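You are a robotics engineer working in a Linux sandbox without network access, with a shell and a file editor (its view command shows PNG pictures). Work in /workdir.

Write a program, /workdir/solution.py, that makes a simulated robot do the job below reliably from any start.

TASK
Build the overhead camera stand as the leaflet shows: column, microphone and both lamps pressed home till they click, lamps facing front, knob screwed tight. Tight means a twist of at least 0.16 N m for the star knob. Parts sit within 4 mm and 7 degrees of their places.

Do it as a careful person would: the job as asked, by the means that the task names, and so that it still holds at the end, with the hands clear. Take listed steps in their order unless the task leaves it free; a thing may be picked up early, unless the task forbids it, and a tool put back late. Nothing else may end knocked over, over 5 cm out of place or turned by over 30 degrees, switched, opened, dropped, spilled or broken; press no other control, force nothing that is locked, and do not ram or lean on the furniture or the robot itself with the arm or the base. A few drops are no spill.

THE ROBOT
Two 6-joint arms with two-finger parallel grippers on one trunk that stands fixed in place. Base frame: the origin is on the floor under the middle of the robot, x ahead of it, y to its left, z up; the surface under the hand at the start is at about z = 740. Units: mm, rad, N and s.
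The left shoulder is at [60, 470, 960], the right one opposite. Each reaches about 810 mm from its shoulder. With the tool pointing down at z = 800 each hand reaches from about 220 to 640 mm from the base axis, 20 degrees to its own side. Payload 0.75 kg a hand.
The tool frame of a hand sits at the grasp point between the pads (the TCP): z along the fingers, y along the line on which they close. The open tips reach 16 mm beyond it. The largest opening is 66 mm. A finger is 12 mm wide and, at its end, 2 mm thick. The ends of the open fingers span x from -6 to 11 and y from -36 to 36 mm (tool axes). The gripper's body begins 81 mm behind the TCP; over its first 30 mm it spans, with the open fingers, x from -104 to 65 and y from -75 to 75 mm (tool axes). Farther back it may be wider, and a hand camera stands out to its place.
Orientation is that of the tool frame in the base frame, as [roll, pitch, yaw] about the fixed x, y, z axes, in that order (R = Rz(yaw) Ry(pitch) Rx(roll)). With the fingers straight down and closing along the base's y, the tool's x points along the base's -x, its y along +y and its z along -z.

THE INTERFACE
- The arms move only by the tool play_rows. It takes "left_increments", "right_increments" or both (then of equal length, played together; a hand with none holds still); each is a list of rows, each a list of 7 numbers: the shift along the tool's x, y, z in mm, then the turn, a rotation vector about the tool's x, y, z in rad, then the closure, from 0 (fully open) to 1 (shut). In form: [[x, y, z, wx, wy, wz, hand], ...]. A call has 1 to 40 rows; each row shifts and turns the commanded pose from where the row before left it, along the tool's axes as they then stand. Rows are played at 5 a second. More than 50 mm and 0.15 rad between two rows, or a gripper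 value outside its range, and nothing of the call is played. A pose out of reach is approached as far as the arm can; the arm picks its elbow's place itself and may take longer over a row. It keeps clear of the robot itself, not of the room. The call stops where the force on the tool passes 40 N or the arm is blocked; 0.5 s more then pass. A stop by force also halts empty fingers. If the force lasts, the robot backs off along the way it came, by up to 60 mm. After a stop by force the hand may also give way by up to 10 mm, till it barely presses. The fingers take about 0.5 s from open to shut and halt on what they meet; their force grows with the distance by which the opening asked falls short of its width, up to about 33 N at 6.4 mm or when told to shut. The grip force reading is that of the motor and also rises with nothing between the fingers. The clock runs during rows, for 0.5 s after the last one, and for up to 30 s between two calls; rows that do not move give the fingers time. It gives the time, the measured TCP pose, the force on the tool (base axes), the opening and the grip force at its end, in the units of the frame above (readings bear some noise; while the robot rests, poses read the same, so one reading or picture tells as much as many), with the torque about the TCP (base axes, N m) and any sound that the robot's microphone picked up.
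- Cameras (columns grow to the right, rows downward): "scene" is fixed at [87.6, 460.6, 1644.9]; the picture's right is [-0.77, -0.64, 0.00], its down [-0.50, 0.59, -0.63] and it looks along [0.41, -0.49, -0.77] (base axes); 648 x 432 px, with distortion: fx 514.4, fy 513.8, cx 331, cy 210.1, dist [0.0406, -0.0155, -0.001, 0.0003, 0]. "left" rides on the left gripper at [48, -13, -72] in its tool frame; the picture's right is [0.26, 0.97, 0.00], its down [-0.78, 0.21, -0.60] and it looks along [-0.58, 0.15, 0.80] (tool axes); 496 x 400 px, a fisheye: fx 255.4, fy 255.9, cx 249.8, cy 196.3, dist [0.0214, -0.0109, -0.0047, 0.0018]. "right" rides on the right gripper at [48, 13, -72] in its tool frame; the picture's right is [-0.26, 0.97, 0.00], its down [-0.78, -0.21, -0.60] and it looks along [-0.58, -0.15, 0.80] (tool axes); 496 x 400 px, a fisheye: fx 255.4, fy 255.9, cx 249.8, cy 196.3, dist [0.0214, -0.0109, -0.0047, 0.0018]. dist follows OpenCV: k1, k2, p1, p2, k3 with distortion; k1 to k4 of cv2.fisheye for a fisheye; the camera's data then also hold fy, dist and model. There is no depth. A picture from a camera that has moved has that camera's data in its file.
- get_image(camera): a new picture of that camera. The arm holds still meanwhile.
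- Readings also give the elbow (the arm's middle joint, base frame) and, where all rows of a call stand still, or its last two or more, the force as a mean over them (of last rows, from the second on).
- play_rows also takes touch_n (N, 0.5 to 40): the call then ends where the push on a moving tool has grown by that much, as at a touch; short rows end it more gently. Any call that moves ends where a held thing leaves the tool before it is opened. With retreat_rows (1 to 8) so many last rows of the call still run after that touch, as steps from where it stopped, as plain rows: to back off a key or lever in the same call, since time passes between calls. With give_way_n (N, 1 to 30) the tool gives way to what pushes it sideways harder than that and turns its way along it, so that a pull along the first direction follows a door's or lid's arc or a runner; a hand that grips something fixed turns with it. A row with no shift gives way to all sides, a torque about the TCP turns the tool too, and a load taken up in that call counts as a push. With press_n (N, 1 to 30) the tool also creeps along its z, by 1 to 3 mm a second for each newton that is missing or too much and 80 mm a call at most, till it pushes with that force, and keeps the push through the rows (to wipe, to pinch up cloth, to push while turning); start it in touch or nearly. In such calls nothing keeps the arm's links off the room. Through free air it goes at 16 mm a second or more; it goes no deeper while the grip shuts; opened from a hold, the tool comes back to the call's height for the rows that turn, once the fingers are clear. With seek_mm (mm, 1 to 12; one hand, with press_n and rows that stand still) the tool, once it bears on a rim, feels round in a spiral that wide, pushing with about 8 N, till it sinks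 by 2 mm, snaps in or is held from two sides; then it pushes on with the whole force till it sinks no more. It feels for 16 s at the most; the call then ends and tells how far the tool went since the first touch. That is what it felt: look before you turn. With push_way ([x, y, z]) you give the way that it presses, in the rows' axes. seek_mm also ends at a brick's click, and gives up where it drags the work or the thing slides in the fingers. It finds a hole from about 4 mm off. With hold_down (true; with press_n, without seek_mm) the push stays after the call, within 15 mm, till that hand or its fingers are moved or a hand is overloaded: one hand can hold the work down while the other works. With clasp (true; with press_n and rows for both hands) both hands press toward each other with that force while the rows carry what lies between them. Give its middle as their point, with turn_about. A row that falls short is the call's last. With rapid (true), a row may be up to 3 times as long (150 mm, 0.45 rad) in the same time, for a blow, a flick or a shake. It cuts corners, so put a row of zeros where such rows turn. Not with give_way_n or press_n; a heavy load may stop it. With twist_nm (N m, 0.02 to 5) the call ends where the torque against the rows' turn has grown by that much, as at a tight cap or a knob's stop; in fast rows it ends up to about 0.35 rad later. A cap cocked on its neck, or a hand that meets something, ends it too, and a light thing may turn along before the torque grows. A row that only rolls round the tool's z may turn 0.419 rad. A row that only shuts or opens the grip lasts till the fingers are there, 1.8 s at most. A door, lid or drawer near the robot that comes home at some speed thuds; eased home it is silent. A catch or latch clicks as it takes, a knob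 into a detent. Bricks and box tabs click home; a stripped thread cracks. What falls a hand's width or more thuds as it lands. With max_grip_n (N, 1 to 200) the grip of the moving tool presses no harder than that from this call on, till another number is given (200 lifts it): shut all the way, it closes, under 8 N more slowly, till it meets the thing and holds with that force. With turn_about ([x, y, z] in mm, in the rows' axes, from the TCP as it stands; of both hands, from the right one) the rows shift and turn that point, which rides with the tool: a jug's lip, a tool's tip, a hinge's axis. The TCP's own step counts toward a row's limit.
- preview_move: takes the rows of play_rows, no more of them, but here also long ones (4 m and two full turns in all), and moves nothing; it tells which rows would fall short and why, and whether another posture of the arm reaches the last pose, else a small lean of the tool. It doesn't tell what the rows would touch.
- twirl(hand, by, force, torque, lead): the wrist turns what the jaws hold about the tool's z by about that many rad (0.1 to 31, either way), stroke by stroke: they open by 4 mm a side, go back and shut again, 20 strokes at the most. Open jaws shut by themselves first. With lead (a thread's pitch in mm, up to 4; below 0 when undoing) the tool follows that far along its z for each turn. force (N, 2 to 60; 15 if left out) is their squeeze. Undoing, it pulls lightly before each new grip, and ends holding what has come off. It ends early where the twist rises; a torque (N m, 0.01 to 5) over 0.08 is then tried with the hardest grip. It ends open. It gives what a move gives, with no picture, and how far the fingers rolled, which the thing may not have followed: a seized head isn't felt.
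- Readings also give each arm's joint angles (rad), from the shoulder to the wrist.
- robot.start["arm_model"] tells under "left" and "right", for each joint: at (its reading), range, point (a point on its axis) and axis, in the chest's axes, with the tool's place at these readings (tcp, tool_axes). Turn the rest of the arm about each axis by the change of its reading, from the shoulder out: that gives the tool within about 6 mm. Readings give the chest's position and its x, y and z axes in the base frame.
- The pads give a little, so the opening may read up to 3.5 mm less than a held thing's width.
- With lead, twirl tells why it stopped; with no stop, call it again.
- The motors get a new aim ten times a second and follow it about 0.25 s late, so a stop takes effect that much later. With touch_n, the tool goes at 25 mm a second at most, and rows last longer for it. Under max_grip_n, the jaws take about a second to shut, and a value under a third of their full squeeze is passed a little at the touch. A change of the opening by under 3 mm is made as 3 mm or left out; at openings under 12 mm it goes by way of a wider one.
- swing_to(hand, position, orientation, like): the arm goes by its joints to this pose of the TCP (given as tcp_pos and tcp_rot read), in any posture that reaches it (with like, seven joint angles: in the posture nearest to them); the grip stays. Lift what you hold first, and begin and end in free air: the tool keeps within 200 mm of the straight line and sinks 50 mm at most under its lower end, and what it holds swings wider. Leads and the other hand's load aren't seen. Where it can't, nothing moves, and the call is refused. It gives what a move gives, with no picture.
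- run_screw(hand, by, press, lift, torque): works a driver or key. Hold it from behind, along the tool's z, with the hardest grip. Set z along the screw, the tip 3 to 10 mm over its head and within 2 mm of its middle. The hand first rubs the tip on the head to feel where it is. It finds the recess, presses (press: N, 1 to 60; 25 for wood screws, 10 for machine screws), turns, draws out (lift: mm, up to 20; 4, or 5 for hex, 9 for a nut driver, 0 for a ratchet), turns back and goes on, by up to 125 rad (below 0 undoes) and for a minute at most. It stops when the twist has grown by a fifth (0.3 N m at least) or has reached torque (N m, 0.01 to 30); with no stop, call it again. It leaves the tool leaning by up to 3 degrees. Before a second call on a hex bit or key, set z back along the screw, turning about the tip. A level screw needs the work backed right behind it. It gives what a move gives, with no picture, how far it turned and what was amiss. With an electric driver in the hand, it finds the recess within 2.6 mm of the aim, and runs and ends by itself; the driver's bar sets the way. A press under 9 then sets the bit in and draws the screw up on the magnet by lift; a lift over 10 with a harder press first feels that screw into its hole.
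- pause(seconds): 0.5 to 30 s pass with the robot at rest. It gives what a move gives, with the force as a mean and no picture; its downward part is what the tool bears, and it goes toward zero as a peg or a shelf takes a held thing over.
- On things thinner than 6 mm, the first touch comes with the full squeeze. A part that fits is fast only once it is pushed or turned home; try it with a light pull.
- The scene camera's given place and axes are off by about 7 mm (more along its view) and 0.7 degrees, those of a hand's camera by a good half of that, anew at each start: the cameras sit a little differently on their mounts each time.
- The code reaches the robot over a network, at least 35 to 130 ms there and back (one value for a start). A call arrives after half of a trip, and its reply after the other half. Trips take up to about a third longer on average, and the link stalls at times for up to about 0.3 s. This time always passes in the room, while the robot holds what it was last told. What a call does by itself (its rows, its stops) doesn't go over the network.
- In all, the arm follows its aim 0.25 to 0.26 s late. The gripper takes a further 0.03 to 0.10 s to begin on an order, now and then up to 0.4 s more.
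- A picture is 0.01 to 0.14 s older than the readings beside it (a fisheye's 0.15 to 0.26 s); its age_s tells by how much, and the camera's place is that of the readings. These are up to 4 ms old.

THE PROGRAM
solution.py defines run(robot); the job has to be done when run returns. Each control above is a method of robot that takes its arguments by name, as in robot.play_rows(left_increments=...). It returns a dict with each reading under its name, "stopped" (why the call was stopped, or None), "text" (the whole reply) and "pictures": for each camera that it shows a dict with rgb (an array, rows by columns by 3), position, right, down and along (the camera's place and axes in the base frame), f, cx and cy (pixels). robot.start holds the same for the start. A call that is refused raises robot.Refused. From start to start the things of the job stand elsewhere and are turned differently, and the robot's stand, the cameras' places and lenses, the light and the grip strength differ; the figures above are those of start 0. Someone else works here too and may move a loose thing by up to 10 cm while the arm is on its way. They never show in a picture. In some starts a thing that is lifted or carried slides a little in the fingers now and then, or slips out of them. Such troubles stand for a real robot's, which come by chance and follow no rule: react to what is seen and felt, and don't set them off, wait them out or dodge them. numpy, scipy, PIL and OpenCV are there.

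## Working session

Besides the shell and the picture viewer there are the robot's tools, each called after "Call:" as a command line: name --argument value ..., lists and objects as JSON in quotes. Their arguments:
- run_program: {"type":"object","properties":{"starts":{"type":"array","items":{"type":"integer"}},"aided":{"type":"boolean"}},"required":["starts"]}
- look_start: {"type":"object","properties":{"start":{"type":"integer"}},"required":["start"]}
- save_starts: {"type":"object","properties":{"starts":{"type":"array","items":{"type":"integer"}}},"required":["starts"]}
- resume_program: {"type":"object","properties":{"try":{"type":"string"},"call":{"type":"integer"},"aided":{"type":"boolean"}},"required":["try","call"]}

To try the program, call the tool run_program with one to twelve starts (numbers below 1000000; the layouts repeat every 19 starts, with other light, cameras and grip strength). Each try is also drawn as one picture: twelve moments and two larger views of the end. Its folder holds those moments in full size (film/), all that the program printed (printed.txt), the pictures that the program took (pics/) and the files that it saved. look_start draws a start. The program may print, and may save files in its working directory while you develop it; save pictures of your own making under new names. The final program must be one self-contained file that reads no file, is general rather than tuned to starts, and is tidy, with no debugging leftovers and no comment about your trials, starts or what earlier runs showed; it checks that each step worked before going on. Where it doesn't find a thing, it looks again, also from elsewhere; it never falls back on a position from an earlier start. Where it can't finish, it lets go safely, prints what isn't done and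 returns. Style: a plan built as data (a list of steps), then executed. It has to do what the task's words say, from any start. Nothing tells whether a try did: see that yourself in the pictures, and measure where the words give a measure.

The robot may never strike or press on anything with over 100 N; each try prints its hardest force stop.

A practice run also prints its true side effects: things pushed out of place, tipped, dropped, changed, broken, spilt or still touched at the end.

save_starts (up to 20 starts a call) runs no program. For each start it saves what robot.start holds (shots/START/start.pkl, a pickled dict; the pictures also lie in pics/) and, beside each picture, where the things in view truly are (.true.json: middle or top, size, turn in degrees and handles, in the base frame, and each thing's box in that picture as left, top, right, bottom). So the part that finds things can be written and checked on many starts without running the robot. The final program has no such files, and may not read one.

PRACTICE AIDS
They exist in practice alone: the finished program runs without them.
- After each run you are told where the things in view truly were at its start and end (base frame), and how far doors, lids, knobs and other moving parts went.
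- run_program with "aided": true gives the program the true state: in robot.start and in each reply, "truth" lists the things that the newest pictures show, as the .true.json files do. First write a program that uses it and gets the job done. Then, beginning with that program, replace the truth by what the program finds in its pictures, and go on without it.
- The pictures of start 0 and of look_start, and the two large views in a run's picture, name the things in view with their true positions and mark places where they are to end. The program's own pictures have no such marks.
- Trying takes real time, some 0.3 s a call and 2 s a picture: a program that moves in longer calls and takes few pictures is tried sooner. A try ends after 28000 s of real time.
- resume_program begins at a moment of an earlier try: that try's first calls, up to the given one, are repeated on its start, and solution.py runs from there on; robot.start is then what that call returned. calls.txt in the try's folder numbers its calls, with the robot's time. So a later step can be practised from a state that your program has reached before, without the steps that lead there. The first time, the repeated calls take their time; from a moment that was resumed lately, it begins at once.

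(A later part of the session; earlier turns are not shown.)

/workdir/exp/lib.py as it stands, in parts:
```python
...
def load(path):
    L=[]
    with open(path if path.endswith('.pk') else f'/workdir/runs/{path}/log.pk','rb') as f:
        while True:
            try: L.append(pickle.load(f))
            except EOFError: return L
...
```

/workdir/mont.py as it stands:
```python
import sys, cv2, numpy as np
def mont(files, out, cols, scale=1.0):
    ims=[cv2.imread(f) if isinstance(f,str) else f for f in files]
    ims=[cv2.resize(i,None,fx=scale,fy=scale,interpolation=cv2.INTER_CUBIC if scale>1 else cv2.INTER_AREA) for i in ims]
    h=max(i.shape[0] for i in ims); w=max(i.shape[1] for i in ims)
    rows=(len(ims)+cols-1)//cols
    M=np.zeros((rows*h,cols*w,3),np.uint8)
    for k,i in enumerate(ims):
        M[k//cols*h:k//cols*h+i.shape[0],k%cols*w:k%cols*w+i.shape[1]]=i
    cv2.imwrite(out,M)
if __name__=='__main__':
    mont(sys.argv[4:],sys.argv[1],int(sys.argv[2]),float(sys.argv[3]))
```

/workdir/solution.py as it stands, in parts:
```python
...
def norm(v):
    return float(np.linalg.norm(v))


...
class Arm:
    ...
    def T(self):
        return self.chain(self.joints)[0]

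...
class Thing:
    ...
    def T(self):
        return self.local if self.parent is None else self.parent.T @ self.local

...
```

```bash
cd /workdir; ls runs/031_start98/pics/*.png | tail -12; F=$(for s in 91 92 93 94 95 96 97 98 99 100 101 102; do ls runs/031_start$s/pics/*.png | tail -1; done); python3 mont.py tmp/end031.png 4 0.8 $F; for s in 91 92 93 94 95 96 97 98 99 100 101 102; do echo "$s: $(cat runs/031_start$s/printed.txt | tr '\n' '|' | cut -c1-300)"; done; head -c 600 runs/031_start98/calls.txt; grep -c . runs/031_start98/calls.txt; cat runs/031_start98/pics/507_right.json | head -c 900
```

```text
runs/031_start98/pics/466_right.png
runs/031_start98/pics/469_right.png
runs/031_start98/pics/474_right.png
runs/031_start98/pics/476_right.png
runs/031_start98/pics/485_right.png
runs/031_start98/pics/487_right.png
runs/031_start98/pics/490_right.png
runs/031_start98/pics/495_right.png
runs/031_start98/pics/497_right.png
runs/031_start98/pics/499_right.png
runs/031_start98/pics/502_right.png
runs/031_start98/pics/507_right.png
91: All is done.|
92: All is done.|
93: All is done.|
94: All is done.|
95: Trouble: the counterweight slipped out|All is done.|
96: All is done.|
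97: All is done.|
98: All is done.|
99: All is done.|
100: All is done.|
101: All is done.|
102: All is done.|
1 0.9 s swing_to
2 5.5 s play_rows
3 6.3 s swing_to
4 9.0 s play_rows
5 9.1 s get_image
6 9.4 s get_image
7 13.9 s play_rows
8 14.0 s get_image
9 17.5 s play_rows
10 17.6 s get_image
11 21.6 s play_rows
12 21.7 s get_image
13 29.8 s play_rows
14 33.6 s play_rows
15 33.7 s get_image
16 34.0 s get_image
17 37.8 s play_rows
18 37.9 s get_image
19 41.5 s play_rows
20 41.6 s get_image
21 45.7 s play_rows
22 45.9 s get_image
23 58.6 s play_rows
24 58.7 s get_image
25 61.1 s play_rows
26 62.8 s play_rows
27 62.9 s get_image
28 65.1 s play_rows
29 66.5 s play_rows
30 69.7 s play_rows
31 71.2 s play_ro459
{"position": [240.0, -18.7, 1027.1], "right": [-0.9614, 0.2751, 0.0024], "down": [0.2254, 0.7826, 0.5802], "along": [0.1578, 0.5584, -0.8145], "f": 255.4, "cx": 249.8, "cy": 196.3, "fy": 255.9, "dist": [0.0214, -0.0109, -0.0047, 0.0018], "model": "fisheye", "age_s": 0.208}
```

View /workdir/tmp/end031.png

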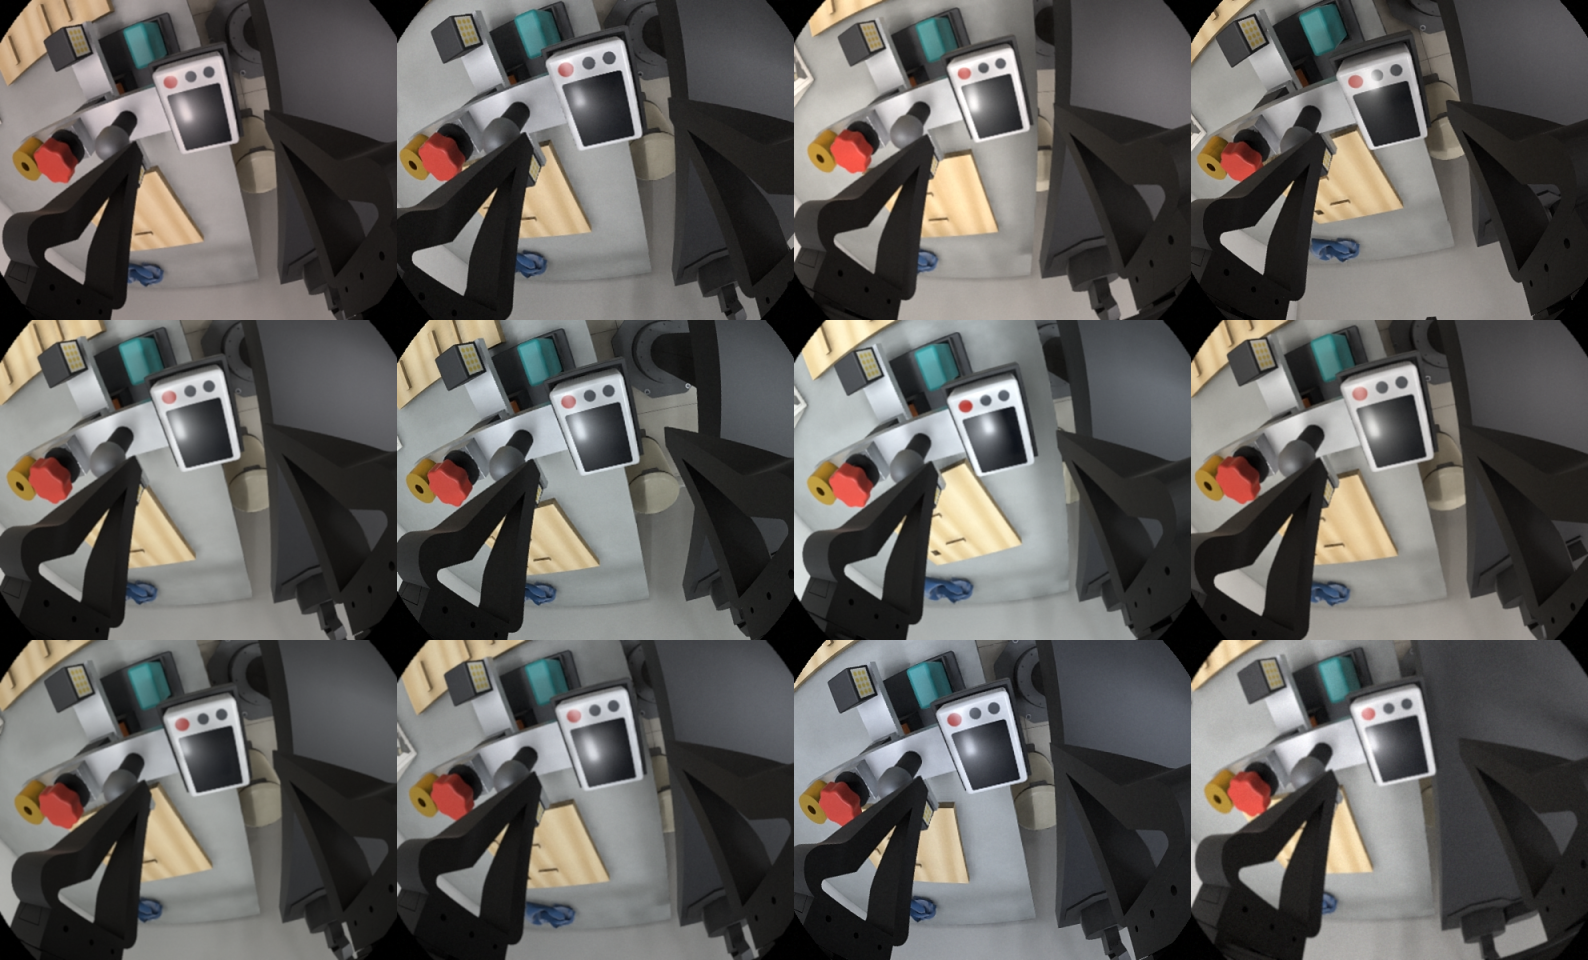

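```bash
cd /workdir; cat > exp/endcheck.py <<'EOF'
"""Paste-free check: end lists typed from the run reply (x, y, z, turn)."""
import numpy as np, sys, json
PLACE = dict(battery=(50,-45,795,180), short=(0,20,803,90), bar=(0,20,827,180), long=(0,20,860,90), boom=(0,-9,895,360),
             weight=(0,79.5,904.5,0), camera=(0,-92,892.5,360), column=(0,20,838,90), lampL=(-78,20,844,360), lampR=(78,20,844,360),
             knob=(0,20,920,0), mic=(0,-35.3,914.3,0))
def check(name, d):
    bx, by, _, bt = d['base']
    yaw = np.radians(d['bar'][3] if 'bar' in d else bt)
    R = np.array([[np.cos(yaw), -np.sin(yaw)], [np.sin(yaw), np.cos(yaw)]])
    worst, wt, out = 0, 0, []
    for k, (x, y, z, sym) in PLACE.items():
        if k not in d:
            out.append(k); continue
        p = R.T @ (np.array(d[k][:2]) - [bx, by])
        e = np.linalg.norm([p[0]-x, p[1]-y, d[k][2]-z])
        t = abs((d[k][3]-bt + sym/2) % sym - sym/2) if sym else 0
        if e > worst: worst, wk = e, k
        if t > wt: wt = t
    print(name, 'worst %.1f mm (%s), %.0f deg; not listed: %s' % (worst, wk, wt, out))
if __name__ == '__main__':
    for k, d in json.load(open(sys.argv[1])).items(): check(k, d)
EOF
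cat > tmp/e031.json <<'EOF'
{"91":{"base":[344,-35,766,-92],"battery":[297,-82,795,-91],"short":[365,-36,803,178],"bar":[364,-36,827,-92],"long":[365,-36,860,178],"boom":[335,-35,895,-92],"weight":[424,-38,905,6],"camera":[253,-33,892,-92],"column":[364,-36,838,178],"lampL":[367,42,844,-92],"lampR":[361,-114,844,-92],"knob":[364,-36,920,-41],"mic":[309,-34,914,-54]},
"92":{"base":[349,-59,766,-90],"battery":[305,-107,795,90],"short":[369,-59,803,-180],"bar":[369,-59,827,-90],"long":[369,-60,860,180],"boom":[340,-59,895,-90],"weight":[429,-59,904,-108],"camera":[258,-58,893,-90],"column":[369,-59,838,180],"lampL":[369,19,844,-90],"lampR":[369,-137,844,-90],"knob":[369,-59,920,-41],"mic":[314,-59,914,171]},
"93":{"base":[350,33,766,-81],"battery":[313,-21,795,-82],"short":[370,37,803,-172],"bar":[370,37,827,-82],"long":[370,36,860,-172],"boom":[341,32,895,-82],"weight":[429,44,905,-52],"camera":[258,20,892,-82],"lampL":[358,114,844,-82],"lampR":[381,-41,844,-81],"knob":[369,36,920,-176],"mic":[315,28,914,-94]},
"94":{"base":[344,38,766,-95],"battery":[296,-7,795,85],"short":[364,37,803,86],"bar":[364,37,827,-95],"long":[363,37,860,-95],"boom":[335,39,895,-95],"weight":[424,31,904,153],"camera":[252,47,893,-95],"lampL":[370,115,844,-94],"lampR":[358,-41,844,-94],"knob":[364,36,920,-73],"mic":[309,41,915,-54]},
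"95":{"base":[335,-39,766,-91],"battery":[290,-86,795,-91],"short":[355,-39,803,179],"bar":[355,-39,827,-91],"long":[355,-39,860,-91],"boom":[326,-39,895,-91],"weight":[415,-40,905,127],"camera":[243,-37,892,-91],"column":[355,-39,838,179],"lampL":[356,39,844,-91],"lampR":[354,-117,844,-91],"knob":[355,-39,920,-68],"mic":[300,-39,914,-41]},
"96":{"base":[394,-50,766,-90],"battery":[349,-98,795,-91],"short":[414,-50,803,-180],"bar":[413,-50,827,-90],"long":[414,-50,860,-180],"boom":[385,-50,895,-90],"weight":[473,-49,904,58],"camera":[302,-49,893,-90],"column":[414,-50,838,-180],"lampL":[413,28,844,-90],"lampR":[414,-128,844,-89],"knob":[414,-50,920,-53],"mic":[359,-50,914,-45]},
"97":{"base":[364,-66,766,-91],"battery":[318,-113,795,-91],"short":[384,-66,803,-91],"bar":[384,-67,827,-91],"long":[384,-67,860,-91],"boom":[355,-66,895,-91],"weight":[443,-68,905,-81],"camera":[272,-64,892,-91],"column":[384,-67,838,-91],"lampL":[385,11,844,-90],"lampR":[383,-145,844,-91],"knob":[384,-67,920,-39],"mic":[329,-66,914,-48]},
"98":{"base":[340,26,766,-92],"battery":[293,-21,795,-92],"bar":[360,26,827,-92],"boom":[331,26,895,-92],"weight":[420,24,904,-40],"camera":[249,29,892,-91],"lampL":[362,104,844,-91],"lampR":[358,-52,844,-92],"knob":[360,26,920,-72]},
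"99":{"base":[351,-58,766,-91],"battery":[304,-104,795,-91],"short":[371,-58,803,-91],"bar":[371,-58,827,-91],"long":[371,-58,860,179],"boom":[342,-58,895,-91],"weight":[430,-60,905,-146],"camera":[258,-56,892,-91],"column":[371,-58,838,179],"lampL":[372,20,844,-91],"lampR":[369,-136,844,-91],"knob":[371,-58,920,-57],"mic":[315,-57,914,178]},
"100":{"base":[333,-35,766,-94],"battery":[285,-80,795,88],"bar":[353,-36,827,-94],"long":[353,-36,860,177],"boom":[324,-34,895,-93],"weight":[412,-40,905,-153],"camera":[241,-30,892,-93],"column":[353,-36,838,176],"lampL":[358,42,844,-94],"lampR":[348,-114,844,-95],"knob":[353,-36,920,-72],"mic":[298,-33,914,-159]},
"101":{"base":[341,-39,766,-87],"battery":[298,-89,795,93],"short":[361,-38,803,-178],"bar":[361,-38,827,-88],"long":[361,-38,860,-178],"boom":[331,-39,895,-88],"weight":[420,-36,904,-123],"camera":[248,-44,893,-88],"column":[361,-38,838,-178],"lampL":[358,40,844,-87],"lampR":[363,-116,844,-89],"knob":[361,-38,920,-68],"mic":[305,-41,914,-76]},
"102":{"base":[302,-101,766,-88],"battery":[259,-150,795,-87],"short":[322,-99,803,-178],"bar":[322,-99,827,-88],"long":[322,-100,860,-178],"boom":[292,-102,895,-87],"weight":[381,-98,904,-4],"camera":[210,-106,893,-87],"column":[322,-100,838,-178],"lampL":[319,-22,844,-89],"lampR":[325,-177,844,-87],"knob":[322,-100,920,-69],"mic":[266,-103,914,140]}}
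EOF
python3 exp/endcheck.py tmp/e031.json; grep -n "SEATS\|^PLAN\|^REPAIR" solution.py | head; sed -n '/^PLAN/,/^REPAIR/p' solution.py | head -70
```

```text
91 worst 1.6 mm (camera), 1 deg; not listed: []
92 worst 2.2 mm (battery), 0 deg; not listed: []
93 worst 1.9 mm (battery), 1 deg; not listed: ['column']
94 worst 1.5 mm (battery), 1 deg; not listed: ['column']
95 worst 2.4 mm (battery), 0 deg; not listed: []
96 worst 2.0 mm (battery), 1 deg; not listed: []
97 worst 2.2 mm (battery), 1 deg; not listed: []
98 worst 1.4 mm (battery), 1 deg; not listed: ['short', 'long', 'column', 'mic']
99 worst 3.4 mm (battery), 0 deg; not listed: []
100 worst 1.8 mm (battery), 2 deg; not listed: ['short']
101 worst 2.1 mm (camera), 2 deg; not listed: []
102 worst 2.6 mm (battery), 1 deg; not listed: []
1916:SEATS = {
1940:PLAN = [
1963:REPAIR = [
2001:        socket, skin = placed([SEATS['column'].place])[:, 0, :2], self.base.shape.skin
2060:        seat = SEATS[part.name]
2096:        seat = SEATS[part.name]
2176:        seat, column = SEATS['knob'], self.parts['column']
2198:        seat, bound = SEATS['knob'], False
PLAN = [
    ('find', 'base'),
    ('site', 'base'),
    ('fit', 'battery'),
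    ('fit', 'column'),
    ('press', 'column'),
    ('fit', 'short spacer'),
    ('fit', 'lamp bar'),
    ('fit', 'left lamp'),
    ('press', 'left lamp'),
    ('fit', 'right lamp'),
    ('press', 'right lamp'),
    ('fit', 'long spacer'),
    ('fit', 'boom'),
    ('fit', 'knob'),
    ('tighten', 'knob'),
    ('fit', 'counterweight'),
    ('fit', 'microphone'),
    ('press', 'microphone'),
    ('fit', 'camera'),
]

# The steps that put the column home again, should it come out of its click once the stack is on it.
REPAIR = [
```

View /workdir/runs/031_start95/film.png

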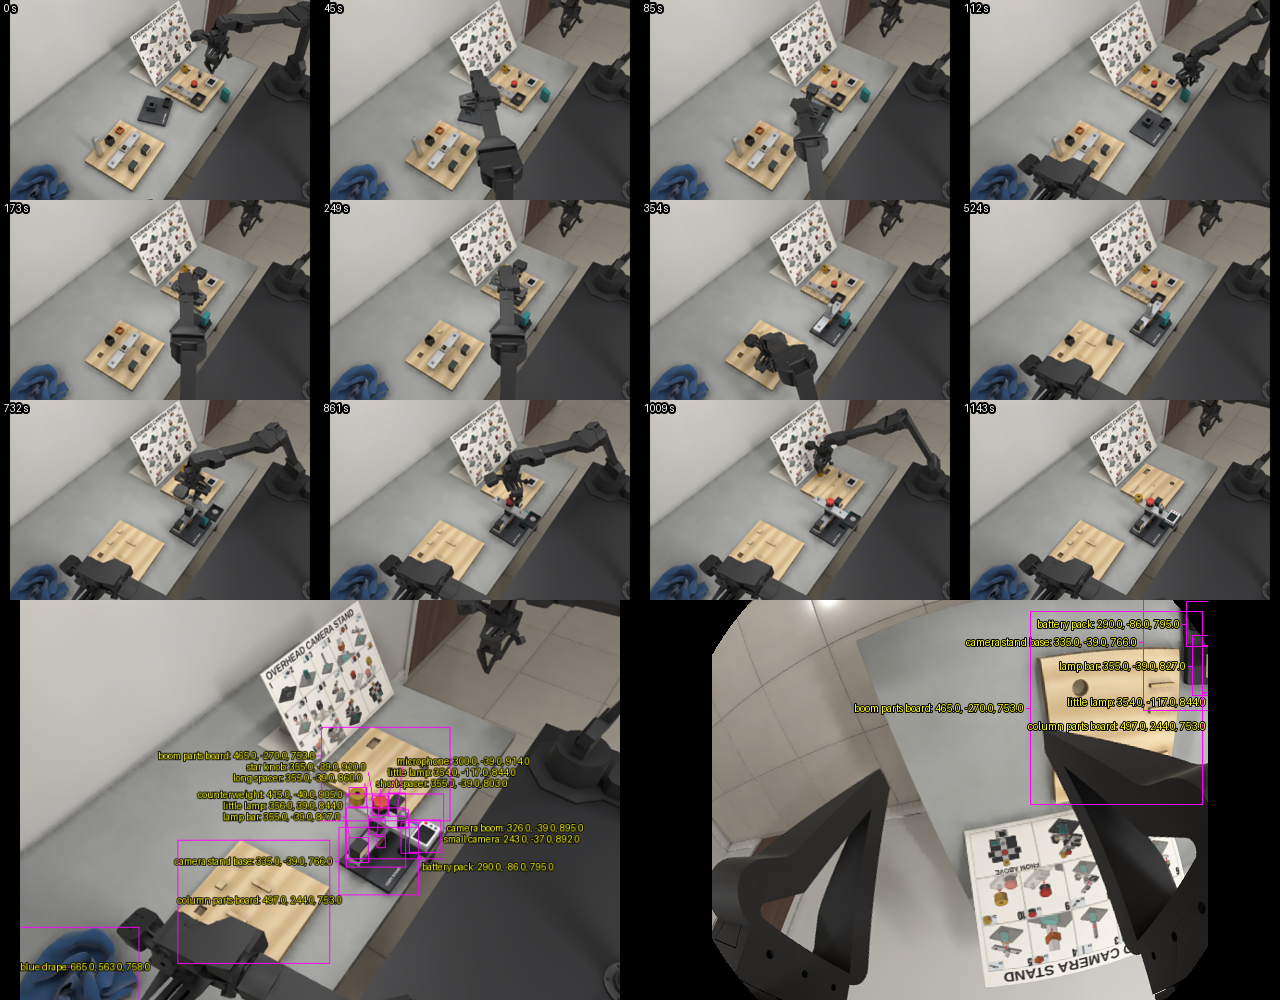

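```bash
cd /workdir; sed -n 1905,1938p solution.py; grep -n -i "holder" solution.py | head; python3 - <<'EOF'
import json, numpy as np
D=json.load(open('tmp/e031.json'))
for k,d in D.items():
    yaw=np.radians(np.mean([d[n][3] for n in('base','bar','boom')])); R=np.array([[np.cos(yaw),-np.sin(yaw)],[np.sin(yaw),np.cos(yaw)]])
    print(k, [np.round(R.T@(np.array(d[n][:2])-d['base'][:2]),1).tolist() for n in ('battery','camera')])
EOF
```

```text
    def miss(self, carrier, part):
        return carry(inv(self.on(carrier)), part.T[:3, 3])


def skew(carrier, part):
    """By how many degrees a part is turned from the way in which it belongs on its carrier."""
    if not HABITS[part.kind][0]:
        return tilt_of(inv(carrier.T) @ part.T)
    return min(apart(carrier.T @ twin, part.T)[1] for twin in twins(part.kind))


SEATS = {
    'battery': Seat('base', (48.1, -45, 18), 18, 18, play=(0.6, 1.0, 1.5)),
    'column': Seat('base', (0, 20, 18), 34, 34, 1.0, play=(0.2, 0.3, 0.4)),
    'short spacer': Seat('column', (0, 0, 34), 126, 112, fall=42),
    'lamp bar': Seat('column', (0, 0, 56), 104, 90, fall=24, play=(0.5, 1.8, 2.2)),
    'left lamp': Seat('lamp bar', (-78, 0, 12), 8, 8, 1.5),
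    'right lamp': Seat('lamp bar', (78, 0, 12), 8, 8, 1.5),
    'long spacer': Seat('column', (0, 0, 82), 78, 64, fall=12),
    'boom': Seat('column', (0, 0, 122), 38, 24, play=(0.5, 1.8, 2.2)),
    'knob': Seat('column', (0, 0, 148), 12, 12, 7.6, play=(0.5, 0.7, 20)),
    'counterweight': Seat('boom', (0, 60, 12), 18, 18),
    'microphone': Seat('boom', (0, -55, 12), 8, 8, 1.5),
    'camera': Seat('boom', (0, -112, 4), 23, 12, fall=6, slack=6.5, play=(0.7, 1.0, 1.5)),
}

# For each kind that is pressed: the height at which the fingertips press it, and their opening.
PRESSES = {'column': (146, 12.0), 'lamp': (36, 0.0), 'microphone': (45, 6.0), 'stud': (160, 0.0)}
# The forces of a press, call by call. A call ends at 40 N, so a stiff fit needs its last push all at once.
GRADUAL = (0, 0, 0, 4, 8), *[(force,) for force in range(11, 39, 3)]
ABRUPT = (0, 0, 0, 4, 8, 12), (16, 20), (48,)
ASIDES = (0, 0), (0, 0), (2.5, 0), (-2.5, 0), (0, 2.5), (0, -2.5), (3, 3), (-3, -3), (3, -3), (-3, 3)
ASTRAY, SLID, FIRM, TIGHT, STROKE = 8.0, 10.0, 32.0, 0.25, 2.1
CLICKS = 'snap', 'click'
91 [[48.6, -45.3], [1.2, -91.0]]
92 [[48.0, -44.0], [-1.0, -91.0]]
93 [[48.1, -44.4], [-0.5, -92.9]]
94 [[49.0, -43.9], [-0.9, -92.4]]
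95 [[47.8, -44.2], [-0.4, -92.0]]
96 [[48.0, -45.0], [-1.0, -92.0]]
97 [[47.8, -45.2], [-0.4, -92.0]]
98 [[48.6, -45.3], [0.2, -91.0]]
99 [[46.8, -46.2], [-0.4, -93.0]]
100 [[48.0, -45.0], [0.9, -92.1]]
101 [[48.2, -45.0], [1.2, -93.1]]
102 [[47.2, -45.0], [1.3, -92.1]]
```

```bash
cd /workdir; sed -n '/^def base_shape/,/^def /p' src/e_parts.py | head -40; grep -n "^def \|^class " src/e_parts.py
```

```text
6:def kit_shapes():
113:def twins(kind):
119:def stances(kind):
134:def hand_points(opening, outward):
145:def finger_pieces(opening):
155:def fingers_shape(opening, camera):
168:def mask_fingers(view):
```

Call:
run_program --starts '[103,104,105,106,107,108,109,110,111,112,113,114]' --aided false

```text
start 103: the program ran to its end; ended at 971 s after 477 calls; force stops 0; side effects: none; picture: runs/032_start103/film.png
truly, at the start (base frame, mm): camera stand base middle [476.0, 24.0, 766.0], turned -101.0 degrees; battery pack middle [500.0, -290.0, 781.0], turned -90.0 degrees; short spacer middle [535.0, 440.0, 751.0], turned -1.0 degrees; lamp bar middle [461.0, 277.0, 779.0], turned -87.0 degrees; long spacer middle [541.0, 280.0, 778.0], turned -87.0 degrees; camera boom middle [421.0, -140.0, 781.0], turned -90.0 degrees; counterweight middle [358.0, -371.0, 757.0], turned 180.0 degrees; small camera middle [340.0, -280.0, 766.0], turned -90.0 degrees; square column middle [538.0, 350.0, 824.0], turned -87.0 degrees; little lamp middle [379.0, 318.0, 776.0], turned -87.0 degrees; little lamp middle [383.0, 228.0, 776.0], turned -87.0 degrees; star knob middle [410.0, -220.0, 771.0], turned -90.0 degrees; microphone middle [406.0, -283.0, 768.0], turned -139.0 degrees; column parts board middle [456.0, 276.0, 753.0], turned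 -87.0 degrees; boom parts board middle [415.0, -220.0, 753.0], turned -90.0 degrees; leaflet middle [744.0, -194.0, 873.0], turned -98.0 degrees
truly, at the end (base frame, mm): camera stand base middle [354.0, 39.0, 766.0], turned -90.0 degrees; battery pack middle [309.0, -9.0, 795.0], turned -90.0 degrees; lamp bar middle [374.0, 39.0, 827.0], turned -90.0 degrees; long spacer middle [374.0, 39.0, 860.0], turned -180.0 degrees; camera boom middle [345.0, 38.0, 895.0], turned -90.0 degrees; counterweight middle [433.0, 39.0, 905.0], turned -9.0 degrees; small camera middle [262.0, 38.0, 892.0], turned -89.0 degrees; little lamp middle [374.0, 117.0, 844.0], turned -89.0 degrees; little lamp middle [374.0, -39.0, 844.0], turned -90.0 degrees; star knob middle [374.0, 39.0, 920.0], turned -69.0 degrees; microphone middle [319.0, 38.0, 914.0], turned -116.0 degrees; column parts board middle [456.0, 277.0, 753.0], turned -87.0 degrees; boom parts board middle [415.0, -220.0, 753.0], turned -90.0 degrees; blue drape middle [615.0, 613.0, 758.0], its own corners [[581.0, 626.0, 741.0], [516.0, 553.0, 759.0], [674.0, 601.0, 741.0], [635.0, 697.0, 741.0]], 28% lying open
All is done.

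start 104: the program ran to its end; ended at 923 s after 461 calls; force stops 0; side effects: none; picture: runs/032_start104/film.png
truly, at the start (base frame, mm): camera stand base middle [443.0, -30.0, 766.0], turned -106.0 degrees; battery pack middle [500.0, -340.0, 781.0], turned -90.0 degrees; short spacer middle [532.0, 185.0, 769.0], turned -81.0 degrees; lamp bar middle [441.0, 241.0, 779.0], turned -81.0 degrees; long spacer middle [520.0, 254.0, 778.0], turned -81.0 degrees; camera boom middle [421.0, -190.0, 781.0], turned -90.0 degrees; counterweight middle [319.0, -412.0, 760.0], turned -55.0 degrees; small camera middle [340.0, -330.0, 766.0], turned -90.0 degrees; square column middle [509.0, 323.0, 824.0], turned -81.0 degrees; little lamp middle [355.0, 272.0, 776.0], turned -81.0 degrees; little lamp middle [370.0, 184.0, 776.0], turned -81.0 degrees; star knob middle [410.0, -270.0, 771.0], turned -90.0 degrees; microphone middle [436.0, -327.0, 768.0], turned -159.0 degrees; boom parts board middle [415.0, -270.0, 753.0], turned -90.0 degrees; column parts board middle [436.0, 240.0, 753.0], turned -81.0 degrees; leaflet middle [690.0, -227.0, 873.0], turned -90.0 degrees
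truly, at the end (base frame, mm): camera stand base middle [350.0, -22.0, 766.0], turned -98.0 degrees; battery pack middle [298.0, -63.0, 795.0], turned -98.0 degrees; short spacer middle [370.0, -25.0, 803.0], turned -98.0 degrees; lamp bar middle [370.0, -25.0, 827.0], turned -98.0 degrees; long spacer middle [370.0, -25.0, 860.0], turned -98.0 degrees; camera boom middle [341.0, -21.0, 895.0], turned -98.0 degrees; counterweight middle [429.0, -33.0, 904.0], turned 42.0 degrees; small camera middle [259.0, -10.0, 893.0], turned -98.0 degrees; square column middle [370.0, -25.0, 838.0], turned -99.0 degrees; little lamp middle [382.0, 52.0, 844.0], turned -98.0 degrees; little lamp middle [359.0, -103.0, 844.0], turned -102.0 degrees; star knob middle [370.0, -25.0, 920.0], turned -62.0 degrees; microphone middle [316.0, -18.0, 914.0], turned -106.0 degrees; boom parts board middle [415.0, -270.0, 753.0], turned -90.0 degrees; column parts board middle [436.0, 241.0, 753.0], turned -80.0 degrees; blue drape middle [615.0, 563.0, 758.0], its own corners [[581.0, 576.0, 741.0], [516.0, 503.0, 759.0], [674.0, 551.0, 741.0], [635.0, 647.0, 741.0]], 28% lying open
All is done.

start 105: the program ran to its end; ended at 978 s after 465 calls; force stops 0; side effects: none; picture: runs/032_start105/film.png
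truly, at the start (base frame, mm): camera stand base middle [548.0, -14.0, 766.0], turned -107.0 degrees; battery pack middle [620.0, -436.0, 777.0], turned 171.0 degrees; short spacer middle [647.0, 209.0, 769.0], turned -92.0 degrees; lamp bar middle [570.0, 282.0, 779.0], turned -92.0 degrees; long spacer middle [650.0, 279.0, 778.0], turned -92.0 degrees; camera boom middle [509.0, -190.0, 781.0], turned -90.0 degrees; counterweight middle [342.0, -376.0, 757.0], turned 88.0 degrees; small camera middle [427.0, -329.0, 766.0], turned -90.0 degrees; square column middle [653.0, 349.0, 824.0], turned -92.0 degrees; little lamp middle [492.0, 330.0, 776.0], turned -92.0 degrees; little lamp middle [488.0, 240.0, 776.0], turned -92.0 degrees; star knob middle [497.0, -270.0, 771.0], turned -90.0 degrees; microphone middle [515.0, -333.0, 768.0], turned 163.0 degrees; boom parts board middle [502.0, -270.0, 753.0], turned -90.0 degrees; column parts board middle [565.0, 282.0, 753.0], turned -92.0 degrees
truly, at the end (base frame, mm): camera stand base middle [373.0, 43.0, 766.0], turned -91.0 degrees; battery pack middle [328.0, -4.0, 795.0], turned -91.0 degrees; lamp bar middle [393.0, 43.0, 827.0], turned -91.0 degrees; long spacer middle [393.0, 42.0, 860.0], turned 179.0 degrees; camera boom middle [364.0, 42.0, 895.0], turned -90.0 degrees; counterweight middle [453.0, 43.0, 904.0], turned -97.0 degrees; small camera middle [281.0, 42.0, 893.0], turned -91.0 degrees; little lamp middle [394.0, 121.0, 844.0], turned -91.0 degrees; little lamp middle [392.0, -35.0, 844.0], turned -91.0 degrees; star knob middle [393.0, 43.0, 920.0], turned -69.0 degrees; microphone middle [338.0, 42.0, 914.0], turned -56.0 degrees; boom parts board middle [503.0, -270.0, 753.0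], turned -90.0 degrees; column parts board middle [566.0, 283.0, 753.0], turned -92.0 degrees
All is done.

start 106: the program ran to its end; ended at 926 s after 473 calls; force stops 0; side effects: none; picture: runs/032_start106/film.png
truly, at the start (base frame, mm): camera stand base middle [478.0, 73.0, 766.0], turned -102.0 degrees; battery pack middle [414.0, -337.0, 777.0], turned 6.0 degrees; short spacer middle [543.0, 314.0, 769.0], turned -82.0 degrees; lamp bar middle [454.0, 372.0, 779.0], turned -82.0 degrees; long spacer middle [533.0, 383.0, 778.0], turned -82.0 degrees; camera boom middle [421.0, -90.0, 781.0], turned -90.0 degrees; counterweight middle [343.0, -313.0, 760.0], turned 123.0 degrees; small camera middle [340.0, -230.0, 766.0], turned -90.0 degrees; square column middle [523.0, 453.0, 824.0], turned -82.0 degrees; little lamp middle [369.0, 405.0, 776.0], turned -82.0 degrees; little lamp middle [381.0, 316.0, 776.0], turned -82.0 degrees; star knob middle [410.0, -170.0, 771.0], turned -90.0 degrees; microphone middle [420.0, -245.0, 781.0], turned -90.0 degrees; boom parts board middle [415.0, -170.0, 753.0], turned -90.0 degrees; column parts board middle [449.0, 371.0, 753.0], turned -82.0 degrees; leaflet middle [677.0, -262.0, 873.0], turned -95.0 degrees
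truly, at the end (base frame, mm): camera stand base middle [321.0, 71.0, 766.0], turned -92.0 degrees; battery pack middle [273.0, 25.0, 795.0], turned 88.0 degrees; short spacer middle [341.0, 71.0, 803.0], turned 178.0 degrees; lamp bar middle [341.0, 71.0, 827.0], turned -92.0 degrees; long spacer middle [341.0, 71.0, 860.0], turned 177.0 degrees; camera boom middle [312.0, 72.0, 895.0], turned -93.0 degrees; counterweight middle [400.0, 67.0, 904.0], turned -61.0 degrees; small camera middle [228.0, 78.0, 893.0], turned -93.0 degrees; little lamp middle [344.0, 149.0, 844.0], turned -92.0 degrees; little lamp middle [338.0, -7.0, 844.0], turned -92.0 degrees; star knob middle [341.0, 71.0, 920.0], turned -92.0 degrees; microphone middle [286.0, 74.0, 914.0], turned -56.0 degrees; column parts board middle [449.0, 371.0, 753.0], turned -82.0 degrees; blue drape middle [614.0, 664.0, 758.0], its own corners [[581.0, 677.0, 741.0], [516.0, 603.0, 759.0], [674.0, 652.0, 741.0], [634.0, 747.0, 741.0]], 28% lying open; boom parts board middle [415.0, -170.0, 753.0], turned -90.0 degrees
All is done.

start 107: the program ran to its end; ended at 988 s after 493 calls; force stops 0; side effects: none; picture: runs/032_start107/film.png
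truly, at the start (base frame, mm): camera stand base middle [478.0, 91.0, 766.0], turned -81.0 degrees; battery pack middle [500.0, -240.0, 781.0], turned -90.0 degrees; short spacer middle [515.0, 297.0, 769.0], turned -85.0 degrees; lamp bar middle [430.0, 360.0, 779.0], turned -85.0 degrees; long spacer middle [509.0, 367.0, 778.0], turned -85.0 degrees; camera boom middle [421.0, -90.0, 781.0], turned -90.0 degrees; counterweight middle [459.0, -339.0, 752.0], turned -123.0 degrees; small camera middle [340.0, -230.0, 766.0], turned -90.0 degrees; square column middle [503.0, 437.0, 824.0], turned -85.0 degrees; little lamp middle [346.0, 398.0, 776.0], turned -85.0 degrees; little lamp middle [354.0, 308.0, 776.0], turned -85.0 degrees; star knob middle [410.0, -170.0, 771.0], turned -90.0 degrees; microphone middle [436.0, -248.0, 768.0], turned -84.0 degrees; boom parts board middle [415.0, -170.0, 753.0], turned -90.0 degrees; column parts board middle [425.0, 360.0, 753.0], turned -85.0 degrees; leaflet middle [692.0, -209.0, 873.0], turned -90.0 degrees
truly, at the end (base frame, mm): camera stand base middle [319.0, 69.0, 766.0], turned -89.0 degrees; battery pack middle [274.0, 20.0, 795.0], turned -89.0 degrees; short spacer middle [339.0, 69.0, 803.0], turned -180.0 degrees; lamp bar middle [339.0, 69.0, 827.0], turned -90.0 degrees; long spacer middle [339.0, 70.0, 860.0], turned 180.0 degrees; camera boom middle [310.0, 70.0, 895.0], turned -90.0 degrees; counterweight middle [398.0, 69.0, 904.0], turned -138.0 degrees; small camera middle [226.0, 70.0, 893.0], turned -91.0 degrees; little lamp middle [339.0, 147.0, 844.0], turned -90.0 degrees; little lamp middle [339.0, -9.0, 844.0], turned -92.0 degrees; star knob middle [339.0, 70.0, 920.0], turned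 -114.0 degrees; microphone middle [283.0, 70.0, 914.0], turned -108.0 degrees; column parts board middle [424.0, 360.0, 753.0], turned -85.0 degrees; blue drape middle [615.0, 663.0, 758.0], its own corners [[581.0, 676.0, 741.0], [516.0, 603.0, 759.0], [674.0, 651.0, 741.0], [635.0, 747.0, 741.0]], 28% lying open; boom parts board middle [415.0, -170.0, 753.0], turned -90.0 degrees
All is done.

start 108: the program ran to its end; ended at 903 s after 453 calls; force stops 0; side effects: none; picture: runs/032_start108/film.png
truly, at the start (base frame, mm): camera stand base middle [467.0, 69.0, 766.0], turned -83.0 degrees; battery pack middle [453.0, -338.0, 777.0], turned -122.0 degrees; short spacer middle [525.0, 289.0, 769.0], turned -98.0 degrees; lamp bar middle [455.0, 369.0, 779.0], turned -98.0 degrees; long spacer middle [535.0, 358.0, 778.0], turned -98.0 degrees; camera boom middle [421.0, -90.0, 781.0], turned -90.0 degrees; counterweight middle [350.0, -327.0, 752.0], turned -150.0 degrees; small camera middle [340.0, -230.0, 766.0], turned -90.0 degrees; square column middle [544.0, 427.0, 824.0], turned -98.0 degrees; little lamp middle [382.0, 424.0, 776.0], turned -98.0 degrees; little lamp middle [370.0, 335.0, 776.0], turned -98.0 degrees; star knob middle [410.0, -170.0, 771.0], turned -90.0 degrees; microphone middle [438.0, -214.0, 768.0], turned -4.0 degrees; column parts board middle [450.0, 369.0, 753.0], turned -98.0 degrees; boom parts board middle [415.0, -170.0, 753.0], turned -90.0 degrees
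truly, at the end (base frame, mm): camera stand base middle [374.0, 62.0, 766.0], turned -88.0 degrees; battery pack middle [331.0, 13.0, 795.0], turned -88.0 degrees; short spacer middle [394.0, 63.0, 803.0], turned -179.0 degrees; lamp bar middle [394.0, 63.0, 827.0], turned -89.0 degrees; long spacer middle [394.0, 63.0, 860.0], turned -179.0 degrees; camera boom middle [365.0, 62.0, 895.0], turned -89.0 degrees; counterweight middle [453.0, 64.0, 904.0], turned -169.0 degrees; small camera middle [282.0, 59.0, 893.0], turned -89.0 degrees; little lamp middle [392.0, 141.0, 844.0], turned -88.0 degrees; little lamp middle [396.0, -15.0, 844.0], turned -88.0 degrees; star knob middle [394.0, 63.0, 920.0], turned -114.0 degrees; microphone middle [339.0, 61.0, 914.0], turned 157.0 degrees; column parts board middle [450.0, 369.0, 753.0], turned -98.0 degrees; blue drape middle [615.0, 663.0, 758.0], its own corners [[581.0, 676.0, 741.0], [516.0, 603.0, 759.0], [674.0, 651.0, 741.0], [635.0, 747.0, 741.0]], 28% lying open; boom parts board middle [415.0, -170.0, 753.0], turned -90.0 degrees
All is done.

start 109: the program ran to its end; ended at 1033 s after 518 calls; force stops 0; side effects: none; picture: runs/032_start109/film.png
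truly, at the start (base frame, mm): camera stand base middle [550.0, -35.0, 766.0], turned -95.0 degrees; battery pack middle [615.0, -437.0, 777.0], turned -51.0 degrees; short spacer middle [642.0, 189.0, 769.0], turned -92.0 degrees; lamp bar middle [563.0, 261.0, 779.0], turned -92.0 degrees; long spacer middle [643.0, 259.0, 778.0], turned -92.0 degrees; camera boom middle [521.0, -190.0, 781.0], turned -90.0 degrees; counterweight middle [603.0, -282.0, 770.0], turned -104.0 degrees; small camera middle [440.0, -330.0, 766.0], turned -90.0 degrees; square column middle [645.0, 329.0, 824.0], turned -92.0 degrees; little lamp middle [485.0, 308.0, 776.0], turned -92.0 degrees; little lamp middle [482.0, 218.0, 776.0], turned -92.0 degrees; star knob middle [510.0, -270.0, 771.0], turned -90.0 degrees; microphone middle [524.0, -333.0, 768.0], turned 178.0 degrees; boom parts board middle [515.0, -270.0, 753.0], turned -90.0 degrees; column parts board middle [558.0, 261.0, 753.0], turned -92.0 degrees
truly, at the end (base frame, mm): camera stand base middle [384.0, 43.0, 766.0], turned -91.0 degrees; battery pack middle [339.0, -5.0, 795.0], turned 89.0 degrees; lamp bar middle [404.0, 42.0, 827.0], turned -91.0 degrees; long spacer middle [404.0, 42.0, 860.0], turned 179.0 degrees; camera boom middle [375.0, 43.0, 895.0], turned -92.0 degrees; counterweight middle [464.0, 40.0, 904.0], turned -68.0 degrees; small camera middle [292.0, 46.0, 893.0], turned -92.0 degrees; little lamp middle [405.0, 120.0, 844.0], turned -91.0 degrees; little lamp middle [402.0, -36.0, 844.0], turned -90.0 degrees; star knob middle [404.0, 42.0, 920.0], turned -71.0 degrees; microphone middle [349.0, 44.0, 914.0], turned -160.0 degrees; boom parts board middle [515.0, -270.0, 753.0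], turned -90.0 degrees; column parts board middle [558.0, 262.0, 753.0], turned -91.0 degrees
All is done.

start 110: the program ran to its end; ended at 1016 s after 487 calls; force stops 0; side effects: none; picture: runs/032_start110/film.png
truly, at the start (base frame, mm): camera stand base middle [528.0, -15.0, 766.0], turned -97.0 degrees; battery pack middle [550.0, -340.0, 781.0], turned -90.0 degrees; short spacer middle [586.0, 185.0, 769.0], turned -86.0 degrees; lamp bar middle [501.0, 250.0, 779.0], turned -86.0 degrees; long spacer middle [581.0, 255.0, 778.0], turned -86.0 degrees; camera boom middle [471.0, -190.0, 781.0], turned -90.0 degrees; counterweight middle [445.0, -439.0, 752.0], turned -15.0 degrees; small camera middle [390.0, -330.0, 766.0], turned -90.0 degrees; square column middle [577.0, 325.0, 824.0], turned -86.0 degrees; little lamp middle [419.0, 290.0, 776.0], turned -86.0 degrees; little lamp middle [424.0, 200.0, 776.0], turned -86.0 degrees; star knob middle [460.0, -270.0, 771.0], turned -90.0 degrees; microphone middle [470.0, -345.0, 781.0], turned -90.0 degrees; boom parts board middle [465.0, -270.0, 753.0], turned -90.0 degrees; column parts board middle [496.0, 250.0, 753.0], turned -86.0 degrees
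truly, at the end (base frame, mm): camera stand base middle [351.0, -38.0, 766.0], turned -91.0 degrees; battery pack middle [304.0, -86.0, 795.0], turned -92.0 degrees; lamp bar middle [371.0, -38.0, 827.0], turned -91.0 degrees; long spacer middle [371.0, -39.0, 860.0], turned 179.0 degrees; camera boom middle [342.0, -38.0, 895.0], turned -91.0 degrees; counterweight middle [430.0, -40.0, 905.0], turned 5.0 degrees; small camera middle [258.0, -37.0, 892.0], turned -91.0 degrees; square column middle [371.0, -39.0, 838.0], turned 179.0 degrees; little lamp middle [372.0, 40.0, 844.0], turned -91.0 degrees; little lamp middle [369.0, -116.0, 844.0], turned -92.0 degrees; star knob middle [371.0, -39.0, 920.0], turned -56.0 degrees; microphone middle [315.0, -38.0, 914.0], turned -44.0 degrees; boom parts board middle [465.0, -270.0, 753.0], turned -90.0 degrees; column parts board middle [496.0, 250.0, 753.0], turned -86.0 degrees; blue drape middle [665.0, 563.0, 758.0], its own corners [[631.0, 576.0, 741.0], [566.0, 503.0, 759.0], [724.0, 551.0, 741.0], [685.0, 647.0, 741.0]], 28% lying open
All is done.

start 111: the program ran to its end; ended at 237 s after 106 calls; force stops 0; side effects: none; picture: runs/032_start111/film.png
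truly, at the start (base frame, mm): camera stand base middle [493.0, -111.0, 766.0], turned -97.0 degrees; battery pack middle [307.0, -412.0, 777.0], turned -40.0 degrees; short spacer middle [576.0, 102.0, 769.0], turned -91.0 degrees; lamp bar middle [497.0, 173.0, 779.0], turned -91.0 degrees; long spacer middle [577.0, 172.0, 778.0], turned -91.0 degrees; camera boom middle [471.0, -290.0, 781.0], turned -90.0 degrees; counterweight middle [518.0, -377.0, 770.0], turned -122.0 degrees; small camera middle [390.0, -430.0, 766.0], turned -90.0 degrees; square column middle [578.0, 242.0, 824.0], turned -91.0 degrees; little lamp middle [418.0, 219.0, 776.0], turned -91.0 degrees; little lamp middle [417.0, 129.0, 776.0], turned -91.0 degrees; star knob middle [460.0, -370.0, 771.0], turned -90.0 degrees; microphone middle [462.0, -436.0, 768.0], turned 149.0 degrees; column parts board middle [492.0, 173.0, 753.0], turned -91.0 degrees; boom parts board middle [465.0, -370.0, 753.0], turned -90.0 degrees
truly, at the end (base frame, mm): camera stand base middle [493.0, -111.0, 766.0], turned -97.0 degrees; battery pack middle [307.0, -412.0, 777.0], turned -40.0 degrees; short spacer middle [576.0, 102.0, 769.0], turned -91.0 degrees; lamp bar middle [497.0, 173.0, 779.0], turned -91.0 degrees; long spacer middle [577.0, 172.0, 778.0], turned -91.0 degrees; camera boom middle [471.0, -290.0, 781.0], turned -90.0 degrees; counterweight middle [518.0, -377.0, 770.0], turned -122.0 degrees; small camera middle [390.0, -430.0, 766.0], turned -90.0 degrees; square column middle [578.0, 242.0, 824.0], turned -91.0 degrees; little lamp middle [418.0, 219.0, 776.0], turned -91.0 degrees; little lamp middle [417.0, 129.0, 776.0], turned -91.0 degrees; star knob middle [460.0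, -370.0, 771.0], turned -90.0 degrees; microphone middle [462.0, -436.0, 768.0], turned 149.0 degrees; boom parts board middle [465.0, -370.0, 753.0], turned -90.0 degrees; blue drape middle [664.0, 464.0, 758.0], its own corners [[631.0, 477.0, 741.0], [566.0, 403.0, 759.0], [724.0, 452.0, 741.0], [684.0, 547.0, 741.0]], 28% lying open
Trouble: the left board is not to be seen
Trouble: the left board is not to be seen
Trouble: the left board is not to be seen
Trouble: the left board is not to be seen
Trouble: the left board is not to be seen
Not done: find the base, site the base, fit the battery, fit the column, press the column, fit the short spacer, fit the lamp bar, fit the left lamp, press the left lamp, fit the right lamp, press the right lamp, fit the long spacer, fit the boom, fit the knob, tighten the knob, fit the counterweight, fit the microphone, press the microphone, fit the camera

start 112: the program ran to its end; ended at 941 s after 473 calls; force stops 0; side effects: none; picture: runs/032_start112/film.png
truly, at the start (base frame, mm): camera stand base middle [449.0, 20.0, 766.0], turned -81.0 degrees; battery pack middle [500.0, -290.0, 781.0], turned -90.0 degrees; short spacer middle [517.0, 248.0, 769.0], turned -85.0 degrees; lamp bar middle [431.0, 310.0, 779.0], turned -85.0 degrees; long spacer middle [511.0, 317.0, 778.0], turned -85.0 degrees; camera boom middle [421.0, -140.0, 781.0], turned -90.0 degrees; counterweight middle [500.0, -220.0, 770.0], turned -90.0 degrees; small camera middle [340.0, -280.0, 766.0], turned -90.0 degrees; square column middle [504.0, 387.0, 824.0], turned -85.0 degrees; little lamp middle [347.0, 347.0, 776.0], turned -85.0 degrees; little lamp middle [355.0, 258.0, 776.0], turned -85.0 degrees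; star knob middle [429.0, -230.0, 771.0], turned 171.0 degrees; microphone middle [401.0, -285.0, 768.0], turned -27.0 degrees; boom parts board middle [415.0, -220.0, 753.0], turned -90.0 degrees; column parts board middle [426.0, 309.0, 753.0], turned -85.0 degrees
truly, at the end (base frame, mm): camera stand base middle [327.0, 21.0, 766.0], turned -81.0 degrees; battery pack middle [291.0, -33.0, 795.0], turned -80.0 degrees; short spacer middle [347.0, 25.0, 803.0], turned -171.0 degrees; lamp bar middle [347.0, 25.0, 827.0], turned -81.0 degrees; long spacer middle [347.0, 24.0, 860.0], turned -171.0 degrees; camera boom middle [318.0, 20.0, 895.0], turned -81.0 degrees; counterweight middle [406.0, 33.0, 904.0], turned -73.0 degrees; small camera middle [237.0, 7.0, 893.0], turned -81.0 degrees; little lamp middle [334.0, 102.0, 844.0], turned -80.0 degrees; little lamp middle [360.0, -52.0, 844.0], turned -81.0 degrees; star knob middle [347.0, 24.0, 920.0], turned -176.0 degrees; microphone middle [293.0, 16.0, 914.0], turned -83.0 degrees; column parts board middle [426.0, 310.0, 753.0], turned -85.0 degrees; blue drape middle [614.0, 614.0, 758.0], its own corners [[581.0, 627.0, 741.0], [516.0, 553.0, 759.0], [674.0, 602.0, 741.0], [634.0, 697.0, 741.0]], 28% lying open; boom parts board middle [415.0, -220.0, 753.0], turned -90.0 degrees
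All is done.

start 113: the program ran to its end; ended at 2928 s after 811 calls; force stops 0; side effects: cs boom is still touched; picture: runs/032_start113/film.png
truly, at the start (base frame, mm): camera stand base middle [524.0, 15.0, 766.0], turned -94.0 degrees; battery pack middle [394.0, -402.0, 751.0], turned -178.0 degrees; short spacer middle [625.0, 398.0, 751.0], turned 123.0 degrees; lamp bar middle [470.0, 280.0, 779.0], turned -90.0 degrees; long spacer middle [550.0, 280.0, 778.0], turned -90.0 degrees; camera boom middle [471.0, -140.0, 781.0], turned -90.0 degrees; counterweight middle [521.0, -308.0, 770.0], turned 122.0 degrees; small camera middle [390.0, -280.0, 766.0], turned -90.0 degrees; square column middle [550.0, 350.0, 824.0], turned -90.0 degrees; little lamp middle [390.0, 325.0, 776.0], turned -90.0 degrees; little lamp middle [390.0, 235.0, 776.0], turned -90.0 degrees; star knob middle [460.0, -220.0, 771.0], turned -90.0 degrees; microphone middle [470.0, -295.0, 781.0], turned -90.0 degrees; column parts board middle [465.0, 280.0, 753.0], turned -90.0 degrees; boom parts board middle [465.0, -220.0, 753.0], turned -90.0 degrees
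truly, at the end (base frame, mm): camera stand base middle [335.0, 39.0, 766.0], turned -91.0 degrees; battery pack middle [289.0, -8.0, 795.0], turned 88.0 degrees; short spacer middle [356.0, 38.0, 803.0], turned -1.0 degrees; lamp bar middle [356.0, 39.0, 827.0], turned -91.0 degrees; long spacer middle [356.0, 39.0, 860.0], turned 178.0 degrees; camera boom middle [221.0, 100.0, 807.0], turned -103.0 degrees; counterweight middle [521.0, -308.0, 770.0], turned 122.0 degrees; small camera middle [390.0, -280.0, 766.0], turned -90.0 degrees; square column middle [355.0, 38.0, 838.0], turned 179.0 degrees; little lamp middle [357.0, 117.0, 844.0], turned -92.0 degrees; little lamp middle [354.0, -39.0, 844.0], turned -91.0 degrees; star knob middle [460.0, -220.0, 771.0], turned -90.0 degrees; microphone middle [470.0, -295.0, 781.0], turned -90.0 degrees; column parts board middle [465.0, 280.0, 753.0], turned -90.0 degrees; boom parts board middle [465.0, -220.0, 753.0], turned -90.0 degrees
Trouble: the boom slipped out
Trouble: the boom is not to be found
Trouble: the boom is not to be found
Trouble: the boom is not to be found
Trouble: the boom is not to be found
Not done: fit the boom, fit the knob, tighten the knob, fit the counterweight, fit the microphone, press the microphone, fit the camera

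start 114: the program ran to its end; ended at 974 s after 476 calls; force stops 0; side effects: none; picture: runs/032_start114/film.png
truly, at the start (base frame, mm): camera stand base middle [531.0, -23.0, 766.0], turned -69.0 degrees; battery pack middle [289.0, -289.0, 777.0], turned 160.0 degrees; short spacer middle [587.0, 181.0, 769.0], turned -86.0 degrees; lamp bar middle [502.0, 245.0, 779.0], turned -86.0 degrees; long spacer middle [582.0, 250.0, 778.0], turned -86.0 degrees; camera boom middle [471.0, -190.0, 781.0], turned -90.0 degrees; counterweight middle [569.0, -343.0, 770.0], turned 90.0 degrees; small camera middle [390.0, -330.0, 766.0], turned -90.0 degrees; square column middle [577.0, 320.0, 824.0], turned -86.0 degrees; little lamp middle [419.0, 284.0, 776.0], turned -86.0 degrees; little lamp middle [426.0, 194.0, 776.0], turned -86.0 degrees; star knob middle [460.0, -270.0, 771.0], turned -90.0 degrees; microphone middle [470.0, -345.0, 781.0], turned -90.0 degrees; boom parts board middle [465.0, -270.0, 753.0], turned -90.0 degrees
truly, at the end (base frame, mm): camera stand base middle [338.0, -37.0, 766.0], turned -90.0 degrees; battery pack middle [293.0, -85.0, 795.0], turned -90.0 degrees; lamp bar middle [358.0, -37.0, 827.0], turned -90.0 degrees; long spacer middle [358.0, -37.0, 860.0], turned 180.0 degrees; camera boom middle [329.0, -38.0, 895.0], turned -90.0 degrees; counterweight middle [417.0, -38.0, 905.0], turned 114.0 degrees; small camera middle [246.0, -38.0, 892.0], turned -90.0 degrees; square column middle [358.0, -37.0, 838.0], turned 180.0 degrees; little lamp middle [358.0, 41.0, 844.0], turned -91.0 degrees; little lamp middle [358.0, -115.0, 844.0], turned -90.0 degrees; star knob middle [358.0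, -37.0, 920.0], turned -69.0 degrees; microphone middle [302.0, -38.0, 914.0], turned -47.0 degrees; boom parts board middle [465.0, -270.0, 753.0], turned -90.0 degrees; column parts board middle [497.0, 243.0, 753.0], turned -86.0 degrees; blue drape middle [665.0, 563.0, 758.0], its own corners [[631.0, 576.0, 741.0], [566.0, 503.0, 759.0], [724.0, 551.0, 741.0], [685.0, 647.0, 741.0]], 28% lying open
All is done.
```

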